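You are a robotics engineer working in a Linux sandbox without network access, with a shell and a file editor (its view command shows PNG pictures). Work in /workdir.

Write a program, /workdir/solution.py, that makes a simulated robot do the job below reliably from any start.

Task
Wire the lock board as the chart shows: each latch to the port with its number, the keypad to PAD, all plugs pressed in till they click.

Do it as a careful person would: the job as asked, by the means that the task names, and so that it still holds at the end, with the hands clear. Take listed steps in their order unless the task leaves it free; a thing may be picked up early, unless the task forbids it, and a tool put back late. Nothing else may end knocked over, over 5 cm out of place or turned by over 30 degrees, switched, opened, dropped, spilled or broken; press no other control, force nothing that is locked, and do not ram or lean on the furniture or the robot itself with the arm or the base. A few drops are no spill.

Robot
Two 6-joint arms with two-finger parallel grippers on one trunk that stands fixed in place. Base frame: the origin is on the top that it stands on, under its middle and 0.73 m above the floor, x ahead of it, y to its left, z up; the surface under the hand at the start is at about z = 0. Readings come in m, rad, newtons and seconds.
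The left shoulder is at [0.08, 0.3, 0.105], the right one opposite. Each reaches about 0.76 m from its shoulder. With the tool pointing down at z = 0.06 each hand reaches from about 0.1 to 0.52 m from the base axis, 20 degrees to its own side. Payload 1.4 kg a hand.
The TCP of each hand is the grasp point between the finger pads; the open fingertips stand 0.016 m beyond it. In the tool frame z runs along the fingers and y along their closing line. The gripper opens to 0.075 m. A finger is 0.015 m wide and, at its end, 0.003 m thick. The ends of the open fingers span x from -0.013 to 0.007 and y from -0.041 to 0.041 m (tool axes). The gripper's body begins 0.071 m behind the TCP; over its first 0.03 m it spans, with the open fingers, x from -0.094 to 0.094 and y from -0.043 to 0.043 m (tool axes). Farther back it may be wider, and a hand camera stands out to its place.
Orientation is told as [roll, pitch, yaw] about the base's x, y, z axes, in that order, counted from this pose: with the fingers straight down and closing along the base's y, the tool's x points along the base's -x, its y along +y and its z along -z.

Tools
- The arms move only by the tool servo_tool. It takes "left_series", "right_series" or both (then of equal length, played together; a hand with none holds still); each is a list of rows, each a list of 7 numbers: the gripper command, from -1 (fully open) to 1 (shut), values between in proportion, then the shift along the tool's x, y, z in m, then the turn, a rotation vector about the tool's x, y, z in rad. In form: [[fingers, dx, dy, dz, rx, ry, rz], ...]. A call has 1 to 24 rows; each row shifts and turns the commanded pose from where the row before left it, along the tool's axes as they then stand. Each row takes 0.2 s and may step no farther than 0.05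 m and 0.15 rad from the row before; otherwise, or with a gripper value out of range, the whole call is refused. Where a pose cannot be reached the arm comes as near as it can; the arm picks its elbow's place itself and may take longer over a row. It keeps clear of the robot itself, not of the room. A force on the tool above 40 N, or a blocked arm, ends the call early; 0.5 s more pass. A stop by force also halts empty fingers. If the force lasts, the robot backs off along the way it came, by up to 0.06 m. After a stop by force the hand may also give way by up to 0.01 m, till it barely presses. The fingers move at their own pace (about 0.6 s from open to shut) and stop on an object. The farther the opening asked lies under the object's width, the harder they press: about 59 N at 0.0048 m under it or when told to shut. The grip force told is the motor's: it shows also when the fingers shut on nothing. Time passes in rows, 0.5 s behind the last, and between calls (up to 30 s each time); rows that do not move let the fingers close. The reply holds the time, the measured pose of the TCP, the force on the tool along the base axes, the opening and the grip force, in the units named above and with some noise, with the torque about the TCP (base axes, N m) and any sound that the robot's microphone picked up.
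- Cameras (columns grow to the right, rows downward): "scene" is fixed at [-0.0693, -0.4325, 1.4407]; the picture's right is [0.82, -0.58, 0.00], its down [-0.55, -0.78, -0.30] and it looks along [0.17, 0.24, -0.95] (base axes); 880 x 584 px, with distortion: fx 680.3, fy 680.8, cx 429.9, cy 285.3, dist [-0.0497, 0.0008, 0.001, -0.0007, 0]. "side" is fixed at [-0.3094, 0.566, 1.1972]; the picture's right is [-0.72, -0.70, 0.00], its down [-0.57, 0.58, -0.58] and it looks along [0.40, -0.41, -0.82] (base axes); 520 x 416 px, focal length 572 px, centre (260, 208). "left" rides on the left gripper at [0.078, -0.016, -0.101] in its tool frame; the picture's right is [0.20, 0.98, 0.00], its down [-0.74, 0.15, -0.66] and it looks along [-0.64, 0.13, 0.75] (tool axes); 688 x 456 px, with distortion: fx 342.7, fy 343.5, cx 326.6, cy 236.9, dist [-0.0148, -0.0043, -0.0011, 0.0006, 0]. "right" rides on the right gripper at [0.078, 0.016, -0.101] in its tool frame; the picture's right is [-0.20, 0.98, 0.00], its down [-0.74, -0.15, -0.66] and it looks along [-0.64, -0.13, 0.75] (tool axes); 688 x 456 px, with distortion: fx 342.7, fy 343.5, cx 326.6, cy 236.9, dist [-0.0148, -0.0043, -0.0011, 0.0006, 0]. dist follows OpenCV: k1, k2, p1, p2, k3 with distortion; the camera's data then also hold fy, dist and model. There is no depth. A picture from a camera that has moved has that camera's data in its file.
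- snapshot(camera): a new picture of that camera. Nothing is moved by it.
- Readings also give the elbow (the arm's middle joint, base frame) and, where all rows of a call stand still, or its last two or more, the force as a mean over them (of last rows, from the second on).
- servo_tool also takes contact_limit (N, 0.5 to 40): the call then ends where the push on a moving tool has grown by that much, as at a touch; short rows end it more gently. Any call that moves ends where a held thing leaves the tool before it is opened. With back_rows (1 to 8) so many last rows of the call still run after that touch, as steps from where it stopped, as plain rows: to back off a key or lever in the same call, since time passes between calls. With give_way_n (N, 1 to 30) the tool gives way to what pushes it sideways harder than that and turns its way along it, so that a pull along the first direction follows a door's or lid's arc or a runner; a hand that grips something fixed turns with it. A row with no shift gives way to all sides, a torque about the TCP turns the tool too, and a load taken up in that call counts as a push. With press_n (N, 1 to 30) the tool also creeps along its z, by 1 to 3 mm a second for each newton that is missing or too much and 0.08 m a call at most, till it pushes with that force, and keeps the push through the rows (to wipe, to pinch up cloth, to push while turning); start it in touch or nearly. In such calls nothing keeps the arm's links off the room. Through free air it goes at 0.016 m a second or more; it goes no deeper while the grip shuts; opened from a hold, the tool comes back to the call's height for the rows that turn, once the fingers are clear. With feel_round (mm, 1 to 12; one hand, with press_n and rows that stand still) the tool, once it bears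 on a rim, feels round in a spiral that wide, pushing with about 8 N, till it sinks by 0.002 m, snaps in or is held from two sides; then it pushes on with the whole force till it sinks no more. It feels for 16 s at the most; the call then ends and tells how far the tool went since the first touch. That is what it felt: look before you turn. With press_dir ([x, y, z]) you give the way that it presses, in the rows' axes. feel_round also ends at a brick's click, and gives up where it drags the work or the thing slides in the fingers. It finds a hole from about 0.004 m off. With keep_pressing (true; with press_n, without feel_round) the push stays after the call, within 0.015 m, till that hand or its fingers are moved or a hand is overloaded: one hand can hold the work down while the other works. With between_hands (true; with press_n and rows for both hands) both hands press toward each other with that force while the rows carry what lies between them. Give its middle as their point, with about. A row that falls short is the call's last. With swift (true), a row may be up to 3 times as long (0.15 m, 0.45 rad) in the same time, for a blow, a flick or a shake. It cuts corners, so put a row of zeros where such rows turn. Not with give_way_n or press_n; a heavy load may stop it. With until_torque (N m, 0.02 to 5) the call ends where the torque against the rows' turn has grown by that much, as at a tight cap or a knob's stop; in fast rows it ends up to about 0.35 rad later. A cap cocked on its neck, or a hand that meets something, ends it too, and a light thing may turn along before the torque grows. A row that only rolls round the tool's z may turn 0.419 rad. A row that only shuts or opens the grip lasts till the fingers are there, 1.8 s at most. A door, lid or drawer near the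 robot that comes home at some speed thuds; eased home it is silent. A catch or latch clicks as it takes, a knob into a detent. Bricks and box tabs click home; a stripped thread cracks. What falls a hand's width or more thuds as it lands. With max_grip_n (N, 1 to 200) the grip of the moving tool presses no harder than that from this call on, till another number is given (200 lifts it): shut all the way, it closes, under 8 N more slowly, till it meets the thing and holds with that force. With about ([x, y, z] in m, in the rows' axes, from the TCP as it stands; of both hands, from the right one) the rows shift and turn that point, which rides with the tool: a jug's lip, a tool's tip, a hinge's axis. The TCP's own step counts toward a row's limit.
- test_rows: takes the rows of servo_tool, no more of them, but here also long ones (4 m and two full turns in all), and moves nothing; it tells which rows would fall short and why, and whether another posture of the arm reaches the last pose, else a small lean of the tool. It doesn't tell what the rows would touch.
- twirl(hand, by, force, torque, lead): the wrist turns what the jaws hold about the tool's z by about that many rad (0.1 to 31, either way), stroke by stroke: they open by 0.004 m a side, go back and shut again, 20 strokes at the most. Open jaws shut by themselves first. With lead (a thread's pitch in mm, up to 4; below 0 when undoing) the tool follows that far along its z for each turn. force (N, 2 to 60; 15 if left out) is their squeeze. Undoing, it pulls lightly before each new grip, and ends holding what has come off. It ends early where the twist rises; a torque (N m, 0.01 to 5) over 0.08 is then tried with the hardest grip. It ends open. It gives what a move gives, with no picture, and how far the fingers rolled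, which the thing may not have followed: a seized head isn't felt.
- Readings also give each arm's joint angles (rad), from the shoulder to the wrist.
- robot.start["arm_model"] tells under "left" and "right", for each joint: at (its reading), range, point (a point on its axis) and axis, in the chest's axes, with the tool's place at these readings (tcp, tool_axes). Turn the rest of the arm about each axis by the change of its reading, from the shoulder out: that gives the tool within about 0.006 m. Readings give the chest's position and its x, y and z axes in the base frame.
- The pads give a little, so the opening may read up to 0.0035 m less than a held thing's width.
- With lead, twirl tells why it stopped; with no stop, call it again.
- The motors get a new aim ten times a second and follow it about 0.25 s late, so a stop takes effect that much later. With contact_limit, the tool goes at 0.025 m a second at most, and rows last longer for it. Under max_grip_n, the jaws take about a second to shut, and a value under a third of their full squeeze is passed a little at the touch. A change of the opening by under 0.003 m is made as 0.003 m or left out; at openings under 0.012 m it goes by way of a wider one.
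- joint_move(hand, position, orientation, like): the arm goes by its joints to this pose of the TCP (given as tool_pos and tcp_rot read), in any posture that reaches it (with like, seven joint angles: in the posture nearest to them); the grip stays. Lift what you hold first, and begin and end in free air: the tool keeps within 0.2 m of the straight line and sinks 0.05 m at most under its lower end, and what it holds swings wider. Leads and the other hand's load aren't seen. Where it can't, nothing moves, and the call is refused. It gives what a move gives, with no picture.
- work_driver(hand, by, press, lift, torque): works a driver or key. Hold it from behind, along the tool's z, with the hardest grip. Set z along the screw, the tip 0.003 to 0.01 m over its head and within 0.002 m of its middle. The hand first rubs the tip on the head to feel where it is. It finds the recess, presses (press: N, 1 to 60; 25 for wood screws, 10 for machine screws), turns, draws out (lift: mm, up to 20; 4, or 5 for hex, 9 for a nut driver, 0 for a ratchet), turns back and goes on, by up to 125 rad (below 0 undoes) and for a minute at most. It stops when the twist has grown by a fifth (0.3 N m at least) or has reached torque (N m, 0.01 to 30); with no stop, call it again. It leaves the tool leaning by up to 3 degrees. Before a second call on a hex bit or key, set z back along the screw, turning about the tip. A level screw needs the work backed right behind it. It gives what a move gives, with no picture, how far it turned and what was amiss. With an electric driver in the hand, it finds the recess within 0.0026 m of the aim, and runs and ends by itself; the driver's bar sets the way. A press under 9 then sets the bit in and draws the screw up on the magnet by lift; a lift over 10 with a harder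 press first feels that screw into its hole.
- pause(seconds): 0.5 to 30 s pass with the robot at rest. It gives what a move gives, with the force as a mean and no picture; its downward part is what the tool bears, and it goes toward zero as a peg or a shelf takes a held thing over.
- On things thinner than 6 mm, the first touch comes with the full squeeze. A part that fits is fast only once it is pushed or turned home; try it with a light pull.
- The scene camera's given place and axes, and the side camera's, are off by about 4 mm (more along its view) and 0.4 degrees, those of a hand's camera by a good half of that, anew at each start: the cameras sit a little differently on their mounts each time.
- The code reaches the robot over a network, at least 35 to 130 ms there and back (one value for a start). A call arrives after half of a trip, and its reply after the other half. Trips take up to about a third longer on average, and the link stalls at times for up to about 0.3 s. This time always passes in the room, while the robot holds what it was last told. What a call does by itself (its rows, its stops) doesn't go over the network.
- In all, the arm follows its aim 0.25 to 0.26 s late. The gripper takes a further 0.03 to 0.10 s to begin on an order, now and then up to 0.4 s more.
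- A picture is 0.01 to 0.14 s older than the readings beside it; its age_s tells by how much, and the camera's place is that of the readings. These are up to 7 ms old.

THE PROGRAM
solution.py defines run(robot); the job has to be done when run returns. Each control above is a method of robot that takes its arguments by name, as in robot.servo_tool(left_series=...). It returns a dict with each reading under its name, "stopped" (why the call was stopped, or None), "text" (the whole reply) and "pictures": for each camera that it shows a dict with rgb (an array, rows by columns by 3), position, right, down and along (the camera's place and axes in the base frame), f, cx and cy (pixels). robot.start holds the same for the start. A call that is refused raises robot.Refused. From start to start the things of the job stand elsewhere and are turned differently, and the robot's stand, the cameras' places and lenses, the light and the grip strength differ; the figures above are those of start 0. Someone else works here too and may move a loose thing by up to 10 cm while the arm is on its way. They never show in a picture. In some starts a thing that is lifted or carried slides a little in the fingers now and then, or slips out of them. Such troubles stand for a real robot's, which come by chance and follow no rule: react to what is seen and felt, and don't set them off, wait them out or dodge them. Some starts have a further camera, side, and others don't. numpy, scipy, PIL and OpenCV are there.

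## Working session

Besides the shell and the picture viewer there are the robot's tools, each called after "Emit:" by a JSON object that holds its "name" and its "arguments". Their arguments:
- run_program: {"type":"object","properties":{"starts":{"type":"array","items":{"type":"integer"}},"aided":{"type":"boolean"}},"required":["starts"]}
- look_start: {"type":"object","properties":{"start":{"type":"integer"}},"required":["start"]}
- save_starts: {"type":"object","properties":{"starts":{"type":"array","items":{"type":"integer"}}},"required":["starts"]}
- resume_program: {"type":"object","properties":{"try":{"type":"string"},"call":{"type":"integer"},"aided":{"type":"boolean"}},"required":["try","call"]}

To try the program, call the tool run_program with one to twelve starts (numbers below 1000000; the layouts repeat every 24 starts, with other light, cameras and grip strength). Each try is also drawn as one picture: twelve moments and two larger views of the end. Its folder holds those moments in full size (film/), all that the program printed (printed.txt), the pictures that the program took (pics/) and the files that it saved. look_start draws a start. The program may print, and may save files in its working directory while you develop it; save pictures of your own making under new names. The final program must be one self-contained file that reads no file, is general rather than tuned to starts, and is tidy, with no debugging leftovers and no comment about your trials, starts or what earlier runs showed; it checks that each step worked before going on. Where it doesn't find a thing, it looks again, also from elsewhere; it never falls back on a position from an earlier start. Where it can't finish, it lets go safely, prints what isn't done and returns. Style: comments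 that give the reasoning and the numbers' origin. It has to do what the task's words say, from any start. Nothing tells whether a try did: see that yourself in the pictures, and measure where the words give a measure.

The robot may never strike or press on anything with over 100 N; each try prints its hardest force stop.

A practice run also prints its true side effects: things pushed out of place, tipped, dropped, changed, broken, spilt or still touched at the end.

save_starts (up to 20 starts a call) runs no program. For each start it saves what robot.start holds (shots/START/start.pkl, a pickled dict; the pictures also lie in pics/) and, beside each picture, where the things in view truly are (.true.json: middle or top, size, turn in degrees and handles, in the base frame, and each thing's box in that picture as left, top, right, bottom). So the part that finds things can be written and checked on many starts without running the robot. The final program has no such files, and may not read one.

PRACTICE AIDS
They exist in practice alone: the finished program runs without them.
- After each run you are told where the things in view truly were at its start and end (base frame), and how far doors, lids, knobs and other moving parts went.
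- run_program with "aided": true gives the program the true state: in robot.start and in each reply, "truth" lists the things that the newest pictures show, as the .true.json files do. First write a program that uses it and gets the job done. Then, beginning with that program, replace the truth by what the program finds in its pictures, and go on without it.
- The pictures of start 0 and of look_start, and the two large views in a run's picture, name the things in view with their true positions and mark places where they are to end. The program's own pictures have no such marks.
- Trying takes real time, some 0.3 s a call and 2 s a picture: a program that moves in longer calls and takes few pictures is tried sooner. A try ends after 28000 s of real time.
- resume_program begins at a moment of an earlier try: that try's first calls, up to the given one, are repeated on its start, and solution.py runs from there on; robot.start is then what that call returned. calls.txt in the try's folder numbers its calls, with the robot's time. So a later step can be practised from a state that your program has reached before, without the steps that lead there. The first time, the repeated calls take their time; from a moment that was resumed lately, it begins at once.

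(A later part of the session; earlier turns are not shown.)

```bash
cd /workdir; cat src/70_job.py
```

```text
# ---------------------------------------------------------------------------
# The job
# ---------------------------------------------------------------------------

# The blue lead may lie on the red ones, so it goes first. Far latches go before near ones,
# whose cords would arch in the hand's way.
WIRING = [("blue", "keypad", "PAD")] + [("red", f"latch {n}", f"port {n}") for n in (2, 4, 6, 1, 3, 5)]
HIGH, LOW = 0.16, 0.10          # the TCP's height on its way: over the cords, or with a lead that is tied
SURE = 0.6                      # the share of a plug's outline that has to agree; a cord reaches 0.57
TRIES = 12                      # for each socket
LIGHT_GRIP = 1.5                # N: holds a plug, yet lets 2 to 4 N at its nose turn it


def off_ray(view, through, point):
    """How far a point lies from the line of sight through another."""
    return norm(np.cross(point - view.t, through - view.t)) / norm(through - view.t)


def around(*places):
    return np.vstack([place + ring(0.035, 0)[::2] for place in places])


class Job:
    def __init__(self, robot):
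        self.robot = robot
        self.arms = {hand: Arm(robot, hand) for hand in SIDE}
        self.room = None
        self.active = None          # the arm that is away from its rest
        self.spots = []             # where the scene camera sees red or blue that no hand has looked at
        self.taken_from = None      # the pose at which the plug in the hand was taken
        self.sighted = set()        # the hands that have found themselves by the plate
        self.tries = dict.fromkeys(SOCKETS, 0)

    # -- getting about

    def prepare(self):
        """Find the plate and clear the view."""
        self.room = Room(find_plate(self.robot.start["pictures"])[0], self.arms)
        for arm in sorted(self.arms.values(), key=lambda arm: -self.room.route(arm, self.room.rest(arm), HIGH)[1]):
            self.park(arm)
        pictures = self.robot.snapshot(camera="scene")["pictures"]
        self.room.plate, score = find_plate({**self.robot.start["pictures"], **pictures})
        if score < PLATE_MATCH:
            raise Setback("the lock board is not in sight")
        self.room.chart = find_chart(View(pictures["scene"]), self.room.plate)
        self.note_spots(View(pictures["scene"]))

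    def overview(self):
        return View(self.robot.snapshot(camera="scene")["pictures"]["scene"])

    def note_spots(self, view):
        self.spots = []
        for kind in SHAPE:
            depth = cv2.distanceTransform((view.colour(kind) > 0).astype(np.uint8), cv2.DIST_L2, 5)
            rows, cols = np.nonzero((depth >= cv2.dilate(depth, np.ones((5, 5)))) & (depth > 1.9) & (depth < 7))
            if len(rows):
                rays = view.rays(np.c_[cols, rows])
                places = view.t + rays * (0.007 - view.t[2]) / rays[:, 2:]
                self.spots += [(kind, place) for place in places if self.room.on_bench(place)]

    def travel(self, arm, pose, height):
        goal = arm.joints_for(*pose)
        arm.check_reach([goal])
        self.go(arm, goal, height)

    def go(self, arm, goal, height):
        joints, gap = self.room.route(arm, goal, height)
        if gap < 0:
            # No lean clears that line, so go by way of the rest, where the arm is drawn in.
            between = self.room.rest(arm)
            between[0] = arm.q[0]
            arm.through(self.room.route(arm, between, height)[0])
            joints, _ = self.room.route(arm, goal, height)
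        arm.through(joints)

    def park(self, arm):
        arm.open_to(FULL_OPENING)
        self.go(arm, self.room.rest(arm), HIGH)

    def use(self, arm):
        """Only one arm is out at a time. Before its first work it finds itself by the plate."""
        if self.active not in (None, arm):
            self.park(self.active)
        self.active = arm
        earlier = []
        while arm.hand not in self.sighted:
            _, pose, ray = self.room.viewpoint(arm, around(self.room.plate.point(-20, 50 * SIDE[arm.hand])), earlier)
            if pose is None or len(earlier) > 4:
                raise Setback(f"the {arm.hand} hand does not see the plate")
            earlier.append(ray)
            self.travel(arm, pose, HIGH)
            if arm.sight_plate(arm.picture(), self.room.plate):
                self.sighted.add(arm.hand)

    def look(self, arm):
        view = arm.picture()
        arm.sight_plate(view, self.room.plate)
        return view

    # -- finding plugs

    def look_at(self, points, earlier):
        """A picture of those points by the hand that gets there best, from a new side."""
        options = [(*self.room.viewpoint(arm, points, earlier), arm) for arm in self.arms.values()]
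        _, pose, ray, arm = min(options, key=lambda option: option[0] + 1.5 * (option[3] is not self.active))
        if pose is None:
            return None
        earlier.append(ray)
        self.use(arm)
        arm.open_to(FULL_OPENING)
        self.travel(arm, pose, HIGH)
        return self.look(arm)

    def loose_in(self, view, kind, centre, radius, level=0.012):
        """The plugs near `centre` that are in no socket."""
        seated = [plug.place for plug in self.room.seated.values() if plug.kind == kind]

        def wanted(place):
            return norm(place - centre) < radius and all(off_ray(view, place, other) > 0.009 for other in seated)

        return [plug for plug in plugs_in(view, kind, wanted, level)
                if plug.quality > SURE and -0.015 < plug.place[2] < 0.1 and self.room.on_bench(plug.place)
                and all(norm(plug.place - other) > 0.015 for other in seated)]

    def remember(self, view, kind, centre, radius):
        """Bring the list of loose plugs up to date for the part of the bench that the view shows well."""
        def shown(place):
            return (norm(place - centre) < radius and norm(place - view.t) < 0.42
                    and view.shows(place + 0.02 * CORNERS * [1, 1, 0]).all())

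        def better(new):
            """A partly hidden plug may seem to stand on end; then an earlier, clearer fit counts."""
            same = [old for old in self.room.loose if old.kind == kind and off_ray(view, new.place, old.place) < 0.01]
            return new if new.flat else max([new, *same], key=lambda plug: plug.quality)

        found = [better(new) for new in self.loose_in(view, kind, centre, radius)]
        self.room.loose = [old for old in self.room.loose if old.kind != kind or not shown(old.place)
                           and all(norm(old.place - new.place) > 0.025 for new in found)] + found
        self.spots = [(colour, place) for colour, place in self.spots if colour != kind or not shown(place)]

    def best_of(self, plugs, kind, socket):
        """Cost, plug, planner and grasp: the cheapest way to get one of the plugs into the socket."""
        hole, best = self.room.plate.point(*SOCKETS[socket]), (np.inf, None, None, None)
        for plug in sorted(plugs, key=lambda plug: norm(plug.place - hole)):
            for arm in self.arms.values():
                extra = 12 * norm(plug.place - hole) + 0.5 * (arm is not self.active)
                planner = Planner(self.room, arm, kind, socket, plug.place)
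                cost, grasp = planner.grasp(plug, best[0] - extra)
                best = min(best, (cost + extra, plug, planner, grasp), key=first)
        return best

    def find_spare(self, kind, socket):
        """The best plug of an unused lead for the socket."""
        plate, hole = self.room.plate, self.room.plate.point(*SOCKETS[socket])
        side = np.sign(SOCKETS[socket][1])
        beside = [plate.point(x, s * y, -11) for s in (side, -side) for y in (290, 460) for x in (-200, 0)]
        earlier = []
        for search in range(2 + len(beside)):
            if search == 1:
                self.rest()
                self.note_spots(self.overview())
            while True:
                spots = [place for colour, place in self.spots
                         if colour == kind and (search > 0 or plate.local(place)[1] * side > 0)]
                if not spots:
                    break
                near = min(spots, key=lambda place: norm(place - hole))
                group = [place for place in spots if norm(place - near) < 0.2]
                target = (np.min(group, 0) + np.max(group, 0)) / 2
                view = self.look_at(np.array(group), [])
                self.spots = [spot for spot in self.spots if spot[1] is not near]
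                if view:
                    self.remember(view, kind, target, 0.3)
            view = self.look_at(around(beside[search - 2]), earlier) if search > 1 else None
            if view:
                self.remember(view, kind, beside[search - 2], 0.3)
            best = self.best_of([plug for plug in self.room.loose if plug.kind == kind], kind, socket)
            if best[1]:
                return best[1:]
        raise Setback(f"no {kind} lead is in reach for {socket}")

    def follow_cord(self, anchor):
        """The free plug on the cord of a seated one, and that cord."""
        views, earlier = [], []
        # The free end has trailed along from where the lead lay, and mostly ends within 0.2 m.
        back = (anchor.source - anchor.place) * [1, 1, 0]
        points = around(anchor.place, anchor.place + 0.04 * UP + 0.06 * anchor.trail,
                        anchor.place * [1, 1, 0] + back * min(1, 0.18 / norm(back)))
        for looks in range(9):
            view = self.look_at(points, earlier)
            if view:
                views = views[-2:] + [view]
                self.remember(view, anchor.kind, anchor.place, 0.34)
            if len(views) > 1:
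                ends = [plug for plug in self.room.loose if plug.kind == anchor.kind]
                end, cord, misfit = trace_cord(views, self.room.plate, anchor, ends)
                if end and misfit < 1 + 0.1 * looks:
                    return end, cord
                # Look where the trace has led, or after that all round.
                points = around(*cord[::12], cord[-1])
            if looks > 3:
                points = around(anchor.place, anchor.place * [1, 1, 0] + 0.16 * heading(looks * np.pi / 2 + 0.8))
        raise Setback("the lead's free end is not in sight")

    def fetch(self, end, cord, socket):
        """Lift a free end that can't be taken as it lies by its cord, and set it down on open ground."""
        places, clear = self.room.open_ground(end)
        far = np.linalg.norm(places - cord[0], axis=1)
        rank = np.minimum(clear, 0.05) - 0.1 * np.linalg.norm(places - end.place, axis=1)
        usable = (clear > 0.02) & (0.05 < far) & (far < 0.18) & (np.linalg.norm(places - end.place, axis=1) > 0.04)
        for landing in places[usable][np.argsort(-rank[usable])][:12]:
            plans = [(*plan_fetch(self.room, arm, cord, landing), arm) for arm in self.arms.values()]
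            _, poses, arm = min(plans, key=lambda plan: plan[0] + 1.5 * (plan[2] is not self.active))
            if poses and self.best_of([Plug(end.kind, (TOOL_DOWN, landing + 0.025 * UP), 1.0)], end.kind, socket)[1]:
                break
        else:
            raise Setback("the lead's free end can't be reached")
        self.use(arm)
        arm.open_to(RELEASE_OPENING)
        self.travel(arm, poses[0], HIGH)
        self.look(arm)
        arm.move(poses[1], step=0.015)
        arm.settle(poses[1], GRIP, 0.003, 1)
        arm.open_to(0)
        arm.wait(max_grip_n=200)
        if arm.opening > 0.001:
            arm.move(*poses[2:], step=0.015)
        self.room.loose.remove(end)
        self.release(arm)

    def find_partner(self, socket, anchor):
        """The free end of the lead whose other plug is the seated `anchor`."""
        for _ in range(4):
            end, cord = self.follow_cord(anchor)
            cost, *plan = self.best_of([end], end.kind, socket)
            if cost < np.inf:
                return plan
            self.fetch(end, cord, socket)
            anchor.source = self.active.pose[0]
        raise Setback("the lead's free end can't be taken")

    def track(self, view, plug):
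        """The same plug in a new picture."""
        others = [other.place for other in self.room.loose if other is not plug]
        seen = [either_side(view, refine_plug(view, plug.kind, plug.pose, plug.flat))]
        if seen[0].quality < 0.78:
            seen += [new for new in self.loose_in(view, plug.kind, plug.place, 0.06, plug.place[2])
                     if all(norm(new.place - other) > min(0.015, norm(new.place - plug.place)) for other in others)]
        new = max(seen, key=lambda new: new.quality - 4 * norm(new.place - plug.place))
        self.room.loose = [other for other in self.room.loose if other is not plug]
        if new.quality < 0.5:
            raise Setback("the plug is no longer where it was")
        self.room.loose.append(new)
        return new

    # -- handling a plug

    def pick(self, plug, planner, grasp):
        """Close in on the plug with a new look at each stage, take it and lift it; gives it as held."""
        arm, stages, stage = planner.arm, (0.055, 0.018, 0.0), 0
        self.use(arm)
        arm.open_to(PICK_OPENINGS[0])
        self.travel(arm, backed(grasp.pose, stages[0]), HIGH)
        for _ in range(10):
            plug = self.track(self.look(arm), plug)
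            _, grasp = planner.grasp(plug, near=grasp.pose[1])
            if grasp is None:
                raise Setback("the plug can't be taken as it lies")
            pose, held = grasp.pose, grasp.held
            if stage == 1:
                arm.open_to(grasp.opening)
            turn = norm(rot_vector(arm.pose[1].T @ pose[1]))
            off = norm((pose[1].T @ (arm.at(GRIP) - pose[0]) - GRIP)[:2]) + 0.015 * turn
            if turn > 0.6 or stage == 1 and off > 0.016:
                stage = 0
                arm.move(backed(arm.pose, 0.02))
                self.travel(arm, backed(pose, stages[0]), LOW)
            elif off > (0.025, grasp.opening / 2 - 0.0085)[stage]:
                arm.move(backed(pose, stages[stage]))
            else:
                stage += 1
                arm.move(backed(pose, stages[stage] + 0.012), backed(pose, stages[stage]), step=0.012)
                if stage == 2:
                    break
        else:
            raise Setback("the plug keeps moving")
        arm.settle(pose, GRIP, 0.002, 1)
        arm.open_to(0)
        arm.wait(max_grip_n=200)
        self.taken_from = pose
        self.room.loose = [other for other in self.room.loose if other is not plug and not are_mates(plug, other)]
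        self.check_grip(arm)
        arm.move(backed(pose, stages[0]))
        # The pads give by 1 mm for 59 N; the body's sides measure 14 and 15 mm.
        across = arm.opening + arm.squeeze / 59000 > 0.0144
        return self.see_held(arm, Held(plug.kind, across, held.place, held.angle), 0.006, 0.45)

    @staticmethod
    def check_grip(arm):
        if not 0.0122 < arm.opening < 0.0157:
            raise Setback("the fingers hold no plug by its body")

    def see_held(self, arm, guess, shift=0.003, turn=0.2):
        self.check_grip(arm)
        view = self.look(arm).seen_from(arm.mount)
        held, quality = fit_held(view, guess, shift, turn)
        if quality < 0.6:
            held, quality = max((held, quality), fit_held(view, guess, 0.009, 0.7), key=lambda fit: fit[1])
        if quality < 0.4:
            raise Setback("the plug sits badly in the fingers")
        return held

    def turn(self, arm, turn, height):
        """Turn the plug in the fingers against a wall, with a look after each step; gives it as then held."""
        self.travel(arm, shifted(turn.pose(turn.held, 0.006), 0.03 * UP), height)
        held = self.see_held(arm, turn.held)
        force = 4.0
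        for step in range(10):
            left = turn.sense * (held.angle - turn.angle)
            if left < np.radians(6) or force > 10:
                break
            if not turn.bears(arm.at(held.tip)):
                start = turn.pose(held, 0.005)
                clear = [shifted(arm.pose, 0.015 * UP - 0.003 * turn.way)] if step else []
                arm.move(*clear, shifted(start, 0.018 * UP), start, step=0.012)
                arm.settle(start, held.tip, 0.0015, 2)
                arm.wait(2, max_grip_n=LIGHT_GRIP)
            aim = turned(held, held.angle - turn.sense * min(left, np.radians(18)))
            arm.bear([turn.pose(held), turn.pose(aim)], held.tip, force * turn.way)
            held = self.see_held(arm, turned(held, (held.angle + aim.angle) / 2), 0.004, 0.35)
            # A step that falls short by a radian's 30 mm at the hand lacks 9 N, at the arm's 0.3 N/mm.
            force += 7 * turn.sense * (held.angle - aim.angle) + 0.1
        if left > np.radians(20):
            self.room.failed.append(arm.pose)
        arm.wait(2, max_grip_n=200)
        clear = shifted(arm.pose, -0.003 * turn.way)
        arm.move(clear, shifted(clear, 0.03 * UP))
        return held

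    def gauged(self, arm, held):
        """The plug that stands on the board's level, seen anew. A picture tells the line of sight
        to it well but its distance badly; the touch tells that."""
        held = self.see_held(arm, held)
        sight = held.place - arm.mount[1]
        stretch = (TOP - arm.at(held.tip)[2]) / (arm.pose[1] @ sight)[2]
        return held.at(held.place + np.clip(stretch, -0.05, 0.05) * sight, held.angle)

    def enter(self, arm, held, facing, hole, aside):
        """Stand the plug beside the socket, then on it, each time corrected by the last miss.

        Gives the plug as held once its tip has sunk into the socket's mouth, else None.
        """
        pose = upright_pose(held, facing, hole + aside)
        landing, above = arm.joints_for(*pose), arm.joints_for(*shifted(pose, 0.014 * UP))
        arm.check_reach([landing, above])
        descent = landing - above
        arm.land(landing, descent, held.tip)
        held, aim = self.gauged(arm, held), hole
        for attempt in range(7):
            goal = arm.joints_for(*upright_pose(held, facing, np.r_[aim[:2], arm.at(held.tip)[2]]))
            arm.check_reach([goal])
            landing = landing + goal - arm.q
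            arm.land(landing, descent, held.tip)
            self.look(arm)
            tip = arm.at(held.tip)
            if tip[2] < TOP - 0.0013 and norm((tip - hole)[:2]) < 0.004:
                return held
            if norm((tip - aim)[:2]) < 0.001:
                # On the mark and still not in: try round it.
                aim = hole + 0.0018 * heading(2.4 * attempt)
        return None

    def push(self, arm, held, facing, hole):
        """Push the plug home in steps of force; tells whether it clicked."""
        clicks = arm.heard.count("snap")
        # A plug snaps in at 15 to 22 N, 9 mm deep; from about 27 N on it slides in the fingers.
        for force in (18, 26):
            arm.bear([upright_pose(held, facing, hole - 0.009 * UP)], held.tip, -force * UP, 4)
            if arm.heard.count("snap") > clicks:
                break
        arm.send([(arm.command + arm.q) / 2, arm.q])
        return arm.heard.count("snap") > clicks

    def insert(self, arm, socket, held, facing, height):
        hole = self.room.plate.point(*SOCKETS[socket])
        # The flat to touch lies clear of the socket: beside a round one, along a blue one, off the keys.
        aside = 0.009 * heading(facing + np.pi / 2) if held.kind == "red" else 0.014 * self.room.plate.R[:, 0]
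        self.travel(arm, upright_pose(held, facing, hole + aside + 0.03 * UP), height)
        for side in (1, -1, 1):
            held = self.see_held(arm, held)
            entered = self.enter(arm, held, facing, hole, side * aside)
            if entered and self.push(arm, entered, facing, hole):
                return
            arm.move(shifted(arm.pose, 0.02 * UP), step=0.005)
        raise Setback(f"the plug does not click into {socket}")

    def release(self, arm):
        arm.open_to(RELEASE_OPENING)
        for _ in range(3):
            arm.wait(2, max_grip_n=200)
            if arm.opening > 0.022:
                break
        self.taken_from = None
        arm.move(shifted(arm.pose, 0.02 * UP), backed(shifted(arm.pose, 0.02 * UP), 0.025), step=0.015)

    def connect(self, kind, socket, tied):
        """Put a plug into the socket: a new lead's, or the free end of the one in the socket `tied`."""
        plug, planner, grasp = self.find_partner(socket, self.room.seated[tied]) if tied else self.find_spare(kind, socket)
        self.seat(planner, socket, self.pick(plug, planner, grasp), LOW if tied else HIGH)

    def seat(self, planner, socket, held, height):
        arm, kind = planner.arm, planner.kind
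        planner.obstacles = self.room.obstacles(arm)
        for turns in itertools.count():
            _, turn, facing = planner.way(held)
            if facing is None or turn and turns == 3:
                raise Setback("the plug can't be pushed in as it is held")
            if turn is None:
                break
            held = self.turn(arm, turn, height)
            height = LOW
        self.insert(arm, socket, held, facing, height)
        seated = Plug(kind, (tool_axes(facing), planner.hole + SHAPE[kind].half[2] * UP), 1.0)
        seated.trail, seated.source = -heading(facing), planner.source
        self.room.seated[socket], self.room.failed, self.taken_from = seated, [], None
        self.release(arm)

    # -- the work as a whole

    def inspect(self):
        """Look at the seated plugs, and strike off those that three looks do not find home."""
        for arm in self.arms.values():
            arm.heard = ""
        unseen = list(self.room.seated)
        while unseen:
            socket, earlier = unseen[0], []
            while socket in unseen and len(earlier) < 3:
                places = np.array([self.room.seated[other].place for other in unseen])
                near = np.linalg.norm(places - places[0], axis=1) < (0.01 if earlier else 0.17)
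                view = self.look_at(around(*places[near]), earlier)
                if view is None:
                    raise Setback(f"no hand can look at {socket}")
                unseen = [other for other in unseen if not stands(view, self.room.seated[other])]
            if socket in unseen:
                print("The plug has come out of", socket)
                unseen.remove(socket)
                del self.room.seated[socket]

    def rest(self):
        if self.active:
            self.park(self.active)
        self.active = None

    def put_back(self):
        """Bring a plug that the hand still holds down to where it was taken."""
        arm, pose, self.taken_from = self.active, self.taken_from, None
        if pose and arm.opening > 0.005:
            arm.wait(max_grip_n=200)
            self.travel(arm, backed(pose, 0.055), LOW)
            arm.move(backed(pose, 0.02))

    def attempt(self, step, *args):
        """Do a step. If anything goes wrong in it, free the hand, so that the work can go on."""
        try:
            step(*args)
        except Exception as why:
            print("Setback:", why)
            self.recover()

    def recover(self):
        if self.active:
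            self.room.failed.append(self.active.pose)
            for step in (self.put_back, lambda: self.release(self.active)):
                with contextlib.suppress(Setback, self.robot.Refused):
                    step()

    def next_step(self):
        """Kind of lead, socket, and the socket of its other end if that is in; a begun lead goes first."""
        seated = self.room.seated
        for kind, a, b in sorted(WIRING, key=lambda lead: not any(end in seated for end in lead[1:])):
            # A lead that will not go in by one end is begun by the other.
            for socket, other in sorted(((a, b), (b, a)), key=lambda ends: self.tries[ends[0]] // 4):
                if socket not in seated:
                    return kind, socket, other if other in seated else None
        return None

    def work(self):
        """Wire lead after lead until a last look finds all plugs home, or a socket has had its tries."""
        inspected = False
        while True:
            step = self.next_step()
            if any("pop" in arm.heard for arm in self.arms.values()) or not step and not inspected:
                self.attempt(self.inspect)
                inspected = True
            elif step and self.tries[step[1]] < TRIES:
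                self.tries[step[1]] += 1
                self.attempt(self.connect, *step)
                inspected = False
            else:
                break
        self.attempt(self.rest)
```

```bash
cd /workdir; cat src/50_room.py src/60_plan.py src/90_run.py
```

```text
# ---------------------------------------------------------------------------
# What the hand has to keep clear of
# ---------------------------------------------------------------------------

def finger_balls():
    """One finger as balls (x, y, z, radius), with its pad in the plane y = 0."""
    balls = []
    for z in np.array([12.7, 6, -1, -8, -16, -27, -40, -55]) / 1000:
        x0, x1, y0, y1 = (np.interp(-z, -FINGER[:, 0], FINGER[:, k]) for k in range(1, 5))
        r = (y1 - y0) / 2
        balls += [[x, y0 + r, z, r] for x in np.linspace(x0 + r, x1 - r, int((x1 - x0) / 0.011) + 2)]
    return np.array(balls)


FINGER_BALLS = finger_balls()
# The gripper's body, its motor and the camera, in tool axes, from the robot's data and pictures.
BODY_BALLS = np.array([[x, y, -0.086, 0.016] for x in (-0.08, -0.055, -0.03, -0.003) for y in (-0.029, 0, 0.029)]
                      + [[-0.044, 0, -0.13, 0.04], [0.085, 0.012, -0.108, 0.026], [0.085, -0.012, -0.108, 0.026]])
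CHART_LEAN, CHART_FOOT, CHART_WIDTH = np.radians(30), 128.0, 410.0
# Boxes on the plate and beside it, with the level of their tops (mm over the bench). The keypad
# counts as 5 mm higher, for its keys; the last one is the neighbour's station.
BOXES = np.array([(0, 0, 2000, 2000, 0), (*PLATE_BOX, 3), (*BOARD_BOX, 18), (*KEYPAD_BOX, 23)]
                 + [(*box, 18) for box in LATCH_BOX.values()]
                 + [(x, 207 * np.sign(y), 9, 5, 18) for x, y in LATCH.values()] + [(0, 1470, 2000, 1000, 110)], float)


def arm_balls(arm, q, opening):
    """Hand and links as balls in the base frame. The farther from the fingertips, the less well
    their place is known, so they grow by 6 % of that distance."""
    finger = FINGER_BALLS + [0, opening / 2, 0, 0]
    hand = np.vstack([finger, finger * [1, -1, 1, 1], BODY_BALLS])
    hand[:, 3] += 0.06 * np.maximum(0.0127 - hand[:, 2], 0)
    p, R = arm.true_pose(q)
    hand[:, :3] = hand[:, :3] @ R.T + p
    shoulder, elbow, pitch, yaw = forward(arm.hand, q)[2]
    links = np.vstack([np.linspace(shoulder, elbow, 5)[2:], np.linspace(elbow, pitch, 5)[1:], yaw])
    return np.vstack([hand, np.c_[links, np.full(len(links), 0.055)]])


def thinned(hand, joints):
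    """Of closely spaced waypoints, those that make one servo row each."""
    poses = [forward(hand, q)[:2] for q in joints]
    kept, (last_p, last_R) = [], poses[0]
    for q, pose, (p, R) in zip(joints[1:], poses[1:], poses[2:]):
        if norm(p - last_p) > 0.043 or norm(rot_vector(last_R.T @ R)) > 0.14:
            kept.append(q)
            last_p, last_R = pose
    return kept + [joints[-1]]


def plug_balls(plug):
    return np.array([[*(plug.place + z * plug.nose), r]
                     for z, r in ((0.016, 0.003), (0.006, 0.008), (-0.006, 0.008), (-0.019, 0.004))])


def find_chart(view, plate):
    """The chart's span along the plate's y (mm), from its two green columns; else all it could take."""
    z, y = np.mgrid[30:200:5.0, -450:451:5.0]
    rgb = view.sample(view.balanced(), plate.point(CHART_FOOT + 15 + z * np.tan(CHART_LEAN), y, z - 1000 * TOP))
    green = np.mean((rgb[..., 1] - rgb[..., 0]) / (rgb[..., 1] + 10) > 0.25, 0)
    middles = np.arange(-150, 151, 5)
    score = [min(green[np.abs(y[0] - middle - side) < 45].mean() for side in (-135, 135)) for middle in middles]
    middle, doubt = (middles[np.argmax(score)], 20) if max(score) > 0.25 else (0, 110)
    return middle - CHART_WIDTH / 2 - doubt, middle + CHART_WIDTH / 2 + doubt


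class Room:
    def __init__(self, plate, arms):
        self.plate, self.arms = plate, arms
        self.chart = -315.0, 315.0
        self.seated = {}                        # the plugs that have clicked, by socket
        self.loose = []                         # the other plugs, as last seen
        self.failed = []                        # tool poses at which the step in hand went wrong

    def on_bench(self, place):
        """Whether a place belongs to this work: within the arms' reach, off chart and neighbour."""
        x, y, _ = self.plate.local(place)
        return (min(norm(place - arm_base(hand)) for hand in SIDE) < 0.66 and place[0] > 0 and y < 470
                and not (x > CHART_FOOT + 25 and self.chart[0] + 20 < y < self.chart[1] - 20))

    def obstacles(self, arm, target=None):
        """Balls for the camera pole, the arms' columns, the other arm and all plugs but `target`."""
        other = self.arms["left" if arm.hand == "right" else "right"]
        balls = [[[0, 0, z, 0.03 if z > 0.05 else 0.06] for z in np.arange(0.02, 0.5, 0.04)],
                 [[*arm_base(hand)[:2], z, 0.055] for hand in SIDE for z in (0.02, 0.07)],
                 arm_balls(other, other.q, other.opening)[2 * len(FINGER_BALLS) - 10:] + [0, 0, 0, 0.02]]
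        for plug in [*self.seated.values(), *self.loose]:
            if target is None or norm(plug.place - target.place) > 0.013:
                balls.append(plug_balls(plug))
        return np.vstack(balls)

    def gap(self, arm, q, opening, obstacles):
        """The least distance between the arm at these joint angles and the room."""
        balls = arm_balls(arm, q, opening)
        x, y, z = self.plate.local(balls[:, :3]).T[:, :, None] + np.array([0, 0, 1000 * TOP])[:, None, None]
        beyond = np.array([np.abs(x - BOXES[:, 0]) - BOXES[:, 2], np.abs(y - BOXES[:, 1]) - BOXES[:, 3], z - BOXES[:, 4]])
        boxes = np.linalg.norm(np.maximum(beyond, 0), axis=0) + np.minimum(beyond.max(0), 0)
        before = (CHART_FOOT - x) * np.cos(CHART_LEAN) + z * np.sin(CHART_LEAN)
        chart = np.max([before, self.chart[0] - y, y - self.chart[1]], 0)
        others = cdist(balls[:, :3], obstacles[:, :3]) - obstacles[:, 3]
        return (np.hstack([boxes / 1000, chart / 1000, others]).min(1) - balls[:, 3]).min()

    def strain(self, arm, poses, opening, obstacles):
        """A cost that grows near the joints' ends, the room and poses that failed; inf if it can't be."""
        joints = [arm.joints_for(*pose, rounds=1) for pose in poses]
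        margin = min(map(joint_margin, joints))
        if margin < 0.03:
            return np.inf
        gap = min(self.gap(arm, q, opening, obstacles) for q in joints)
        alike = sum(np.exp(-(norm(p - poses[0][0]) / 0.05) ** 2 - 2 * (3 - np.trace(R.T @ poses[0][1])))
                    for p, R in self.failed)
        return np.inf if gap < -0.001 else 0.15 / margin + np.exp(-gap / 0.004) + 3 * alike

    def route(self, arm, goal, height):
        """Joint waypoints to `goal` and the least gap along them.

        They lie on a line in joint space, but the shoulder leans back as far as it takes to
        pass at `height` and clear of things.
        """
        obstacles = self.obstacles(arm)
        ends = [arm.true_pose(q)[0] for q in (arm.q, goal)]
        length = norm(ends[1] - ends[0]) + 0.04 * np.abs(goal - arm.q)[4:].max()
        n = int(max(length / 0.012, norm(goal - arm.q) / 0.05)) + 1
        joints, least = [], np.inf
        for share in np.arange(1, n) / n:
            line = arm.q + (goal - arm.q) * share
            level = min(height, ends[0][2] + 1.5 * length * share, ends[1][2] + 1.5 * length * (1 - share))
            for lean in np.arange(0, 0.8, 0.025):
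                q = line - [0, lean, 0, 0, 0, 0, 0]
                if arm.true_pose(q)[0][2] >= level and self.gap(arm, q, arm.opening, obstacles) > 0.008:
                    break
            else:
                q, least = line, min(least, self.gap(arm, line, arm.opening, obstacles))
            joints.append(q)
        return thinned(arm.hand, [arm.q, *joints, goal]), least

    def rest(self, arm):
        """Joint angles with the arm drawn in, high, and turned 80 degrees away from the plate."""
        x, y, _ = self.plate.origin - arm_base(arm.hand)
        away = np.arctan2(y, x) + SIDE[arm.hand] * np.radians(80)
        return inverse(arm.hand, arm_base(arm.hand) + 0.24 * heading(away) + 0.11 * UP,
                       tool_axes(away + np.pi, np.radians(-35)))

    def viewpoint(self, arm, points, earlier=()):
        """Cost, pose and line of sight for a look at the points, unlike the `earlier` lines of sight."""
        # The line of sight through the middle of the picture's upper half, clear of the fingers.
        sight = np.array([-0.39, 0.08 * SIDE[arm.hand], 0.917])
        target = (np.min(points, 0) + np.max(points, 0)) / 2
        obstacles, best = self.obstacles(arm), (np.inf, None, None)
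        for facing, tilt, far in itertools.product(range(0, 360, 30), range(-30, 46, 15), (0.25, 0.3, 0.35)):
            R = tool_axes(np.radians(facing), np.radians(tilt))
            ray = R @ sight
            camera = target - far * ray
            p = camera - R @ arm.mount[1]
            q = inverse(arm.hand, p, R)
            if joint_margin(q) > 0:
                # Best from near by and from above, but with the fingers over the arching cords.
                hidden = 1 - arm.open_view.seen_from((R @ arm.mount[0], camera)).shows(points).mean()
                cost = (8 * far + 4 * (1 + ray[2]) + 6 * hidden + 30 * max(0.16 - p[2], 0) + 0.6 * norm(q - arm.q)
                        + sum(4 * np.exp(-norm(ray - other) / 0.3) for other in earlier))
                if cost < best[0]:
                    cost += self.strain(arm, [(p, R)], FULL_OPENING, obstacles)
                    best = min(best, (cost, (p, R), ray), key=first)
        return best

    def open_ground(self, but):
        """Places on bench, plate and board, and how far each is from edges and from plugs `but` one."""
        x, y = (a.reshape(-1, 1) for a in np.mgrid[-260:90:20, -330:331:20])
        beyond = np.array([np.abs(x - BOXES[2:, 0]) - BOXES[2:, 2], np.abs(y - BOXES[2:, 1]) - BOXES[2:, 3]])
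        edges = np.linalg.norm(np.maximum(beyond, 0), axis=0) + np.minimum(beyond.max(0), 0)
        on_board = edges[:, 0] < 0
        edges[:, 0] = np.abs(edges[:, 0])
        places = self.plate.point(x[:, 0], y[:, 0], np.where(on_board, 0, -15))
        plugs = [plug.place[:2] for plug in [*self.seated.values(), *self.loose] if plug is not but]
        return places, np.minimum(edges.min(1) / 1000, cdist(places[:, :2], plugs).min(1) - 0.005)
# ---------------------------------------------------------------------------
# Choosing how to take a plug, turn it in the fingers and push it home
# ---------------------------------------------------------------------------
# A plug lies level but goes in upright, and the hand can't lean by the 90 degrees between. So
# it is held lightly and its nose is pushed against the side of a box, which turns it upright.

SOCKETS = {"keypad": KEYPAD, "PAD": PAD, **{f"latch {n}": LATCH[n] for n in LATCH},
           **{f"port {n}": PORT[n] for n in PORT}}
GRIP = np.array([-0.001, 0.0, 0.0105])    # the middle of the pads' hold, about which a plug turns
PICK_OPENINGS = 0.032, 0.023              # 9 mm to spare on each side of a plug, or 4 where it is tight
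RELEASE_OPENING = 0.028
ANGLES = np.radians([15, 25, 5, 35, -5])  # angles to turn a plug to; the camera sees the nose best from 15 on


def wall_spots():
    """Places on the sides of board and latches (mm) with room before them, and the way into each."""
    spots = [(-104, y, 0) for y in (-40, 0, 40)] + [(x, 70 * s, -90 * s) for x in (-80, -25, 25) for s in (1, -1)]
    for n, (x, y) in LATCH.items():
        s = np.sign(y)
        spots += [(x + dx, 202 * s, -90 * s) for dx in (-17.5, 17.5) if (n, dx) != (6, -17.5)]
        spots += [(x + dx, 132 * s, 90 * s) for dx in (-14, 14)]
    return spots + [(-124, 150, 0), (-124, 185, 0), (88, 180, 180), (88, -180, 180)]


def held_at(kind, across, angle, shallow=0.0):
    """As a plug is best taken: by its middle, or 4 mm behind that if it has far to turn and slide."""
    ahead = np.interp(abs(angle - ANGLES[0]), np.radians([20, 45]), [-0.001, 0.004])
    return Held(kind, across, GRIP + [ahead * np.sin(angle), 0, min(ahead, 0) * np.cos(angle) + shallow], angle)


def turned(held, angle):
    """A plug after a turn between the pads; the push that turns it also slides it by 10 mm a radian."""
    by = angle - held.angle
    return held.at(GRIP + rot_y(by) @ (held.place - GRIP) + 0.01 * by * rot_y(angle)[:, 0], angle)


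def upright_pose(held, facing, place):
    """The tool's pose that stands the plug upright with its tip at `place`."""
    R = tool_axes(facing, -held.angle)
    return place - R @ held.tip, R


def shifted(pose, by):
    return pose[0] + by, pose[1]


def backed(pose, by):
    return pose[0] - by * pose[1][:, 2], pose[1]


class Grasp:
    def __init__(self, pose, held, opening):
        self.pose, self.held, self.opening = pose, held, opening


class Turn:
    """Turning a held plug to `angle` by pushing its nose toward the heading `way` against a wall."""

    def __init__(self, held, angle, spot, way):
        self.held, self.angle, self.spot, self.way = held, angle, spot, heading(way)
        self.sense = 1 if held.angle > angle else -1
        self.facing = way if self.sense > 0 else way + np.pi
        # The nose ends 5 degrees short of upright, and starts at most 52 from it, or it would
        # rather slide back between the pads than turn.
        last = self.sense * np.radians(5) - angle
        self.tilts = self.sense * min(self.sense * last, np.radians(52) - self.sense * held.angle), last

    def pose(self, held, gap=0.0):
        """The tool's pose that sets the plug, as it is then held, with its nose `gap` before the wall."""
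        # The hand keeps its tilt for the first quarter of the turn, where the nose has the least leverage.
        tilt = np.interp((held.angle - self.held.angle) / (self.angle - self.held.angle), [0.25, 1], self.tilts)
        R, shape = tool_axes(self.facing, tilt), SHAPE[held.kind]
        nose = (placed(shape.nose, held.pose) - held.tip) @ R.T
        # The nose tends to creep up the 15 mm wall, so it starts 2.5 mm over its foot; at the end
        # only the nose may lie under the wall's top.
        depth = min(0.0125 + nose[:, 2].min(), shape.tip - shape.half[2]
                    + np.interp(abs(held.angle + tilt), np.radians([15, 35]), [-0.001, 0.004]))
        return self.spot - depth * UP - ((nose @ self.way).max() + gap) * self.way - R @ held.tip, R

    def bears(self, tip):
        """Whether a nose with its tip there is at the wall, and low enough not to slip over it."""
        return tip[2] < TOP - 0.0045 and -0.012 < (tip - self.spot) @ self.way < 0.004


class Planner:
    """The cheapest ways in which one arm can bring a plug from near `source` into a socket."""

    def __init__(self, room, arm, kind, socket, source):
        self.room, self.arm, self.kind, self.source = room, arm, kind, source
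        self.hole = room.plate.point(*SOCKETS[socket])
        self.obstacles = room.obstacles(arm)
        self.known = {}

    def insertion(self, held):
        """Cost and facing."""
        if not np.radians(-15) < held.angle < np.radians(45):
            return np.inf, None
        # A red plug is round. A blue one's wider side has to lie along the plate's x.
        facings = range(0, 360, 15) if self.kind == "red" else (90, 270) if held.across else (0, 180)
        best = np.inf, None
        for facing in self.room.plate.yaw + np.radians(facings):
            pose = upright_pose(held, facing, self.hole - 0.009 * UP)
            # The cord leaves the hand on the side away from the camera, best toward where it came from.
            trail = (self.source - self.hole) @ heading(facing) / norm(self.source - self.hole)
            cost = ((held.angle - ANGLES[0]) / np.radians(20)) ** 2 + 0.3 * (1 + trail)
            if cost < best[0]:
                cost += self.room.strain(self.arm, [pose, shifted(pose, 0.04 * UP)], RELEASE_OPENING, self.obstacles)
                best = min(best, (cost, facing), key=first)
        return best

    def turn(self, held, angle, bound):
        """Cost and Turn, if there is one under the bound."""
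        plate, best = self.room.plate, (bound, None)
        for (x, y, way), skew in itertools.product(wall_spots(), (0, -20, 20)):
            spot = plate.point(x, y)
            detour = norm(spot - self.source) + norm(self.hole - spot) - norm(self.hole - self.source)
            cost = 1.5 + abs(angle - held.angle) / 0.6 + 8 * detour + abs(skew) / 25
            if cost < best[0]:
                turn = Turn(held, angle, spot, plate.yaw + np.radians(way + skew))
                start = turn.pose(held, 0.006)
                poses = [start, turn.pose(turned(held, angle)), shifted(start, 0.035 * UP)]
                cost += self.room.strain(self.arm, poses, 0.015, self.obstacles)
                best = min(best, (cost, turn), key=first)
        return best if best[1] else (np.inf, None)

    def way(self, held):
        """Cost, the Turn that is needed or None, and the facing in which to push the plug in."""
        cost, facing = self.insertion(held)
        best = cost, None, facing
        for angle in ANGLES[np.abs(ANGLES - held.angle) > np.radians(15)]:
            if (angle, held.across) not in self.known:
                self.known[angle, held.across] = self.insertion(held_at(self.kind, held.across, angle))
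            cost, facing = self.known[angle, held.across]
            if cost + 1.5 < best[0]:
                more, turn = self.turn(held, angle, best[0] - cost)
                best = min(best, (cost + more, turn, facing), key=first)
        return best

    def grasp(self, plug, bound=np.inf, near=None):
        """Cost and Grasp, with what follows it counted in; best with the tool's axes like `near`."""
        options = []
        for quarter, angle, roll, skew in itertools.product(range(4), range(-95, 116, 10), (0, -14, 14), (0, -14, 14)):
            # The pads square up a plug that they meet a little rolled or askew.
            R = plug.axes @ rot_z(np.radians(90 * quarter + roll)) @ rot_y(-np.radians(angle)) @ rot_z(np.radians(skew))
            if R[2, 2] < -0.6:
                cost = abs(roll) / 8 + abs(skew) / 14 + (max(abs(angle) - 65, 0) / 25) ** 2 + (1 + R[2, 2])
                if near is not None:
                    cost += 3 * (3 - np.trace(near.T @ R)) + 2 * np.sqrt(max(3 - np.trace(near.T @ R), 0))
                options += [(cost + 1.5 * shallow + 1.2 * tight, R, angle, quarter % 2 == 0, shallow, tight)
                            for shallow in (0, 1) for tight in (0, 1)]
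        obstacles, best = self.room.obstacles(self.arm, plug), (bound, None)
        # A plug that seems sunk in the bench shows that the arm is higher than it is thought to be.
        sunk = max(0.0, -lowest(plug.kind, plug.pose)) * UP
        for cost, R, angle, across, shallow, tight in sorted(options, key=first):
            if cost >= best[0]:
                break
            held = held_at(plug.kind, across or plug.kind == "red", np.radians(angle), 0.003 * shallow)
            pose, key = (plug.place - R @ held.place, R), ("way", angle, held.across)
            if cost + self.known.get(key, 0) < best[0]:
                cost += self.room.strain(self.arm, [shifted(pose, sunk), backed(pose, 0.055)], PICK_OPENINGS[tight], obstacles)
                if cost < best[0]:
                        self.known[key] = self.way(held)[0]
                    best = min(best, (cost + self.known[key], Grasp(pose, held, PICK_OPENINGS[tight])), key=first)
        return best if best[1] else (np.inf, None)


def plan_fetch(room, arm, cord, landing):
    """Cost and poses to pinch a cord near its free end, lift that end and set it down at `landing`."""
    obstacles, best = room.obstacles(arm), (np.inf, None)
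    for k, turn, tilt in itertools.product(range(4, 22, 2), (0, 180, 25, -25, 155, 205), (0, -20, 20)):
        along = cord[1 - k] - cord[-1 - k]
        R = tool_axes(np.arctan2(along[1], along[0]) + np.radians(turn), np.radians(tilt))
        # The plug hangs under the pinch by the cord between them and its own 45 mm, a little
        # aside, as the cord is stiff.
        hang = k * CORD_STEP + 0.045
        over = landing - 2 * along * [1, 1, 0] + hang * UP
        if norm(over - cord[0]) < (len(cord) - k) * CORD_STEP - 0.04:
            lifted = np.r_[cord[-k][:2], TOP + hang]
            poses = [(p - R @ (0.005 * UP), R) for p in (cord[-k] + 0.05 * UP, cord[-k], lifted, over + 0.02 * UP, over - 0.025 * UP)]
            cost = 0.15 * k + abs(tilt) / 30 + abs(np.sin(np.radians(turn)))
            if cost < best[0] and norm(lifted - cord[0]) < (len(cord) - k) * CORD_STEP - 0.02:
                best = min(best, (cost + room.strain(arm, poses, RELEASE_OPENING, obstacles), poses), key=first)
    return best
def run(robot):
    job = Job(robot)
    try:
        job.prepare()
    except Setback as why:
        print("Nothing is wired:", why)
        return
    job.work()
    missing = [socket for socket in SOCKETS if socket not in job.room.seated]
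    print("Not done: no plug is home in " + ", ".join(missing) if missing else "All plugs have clicked home.")
```

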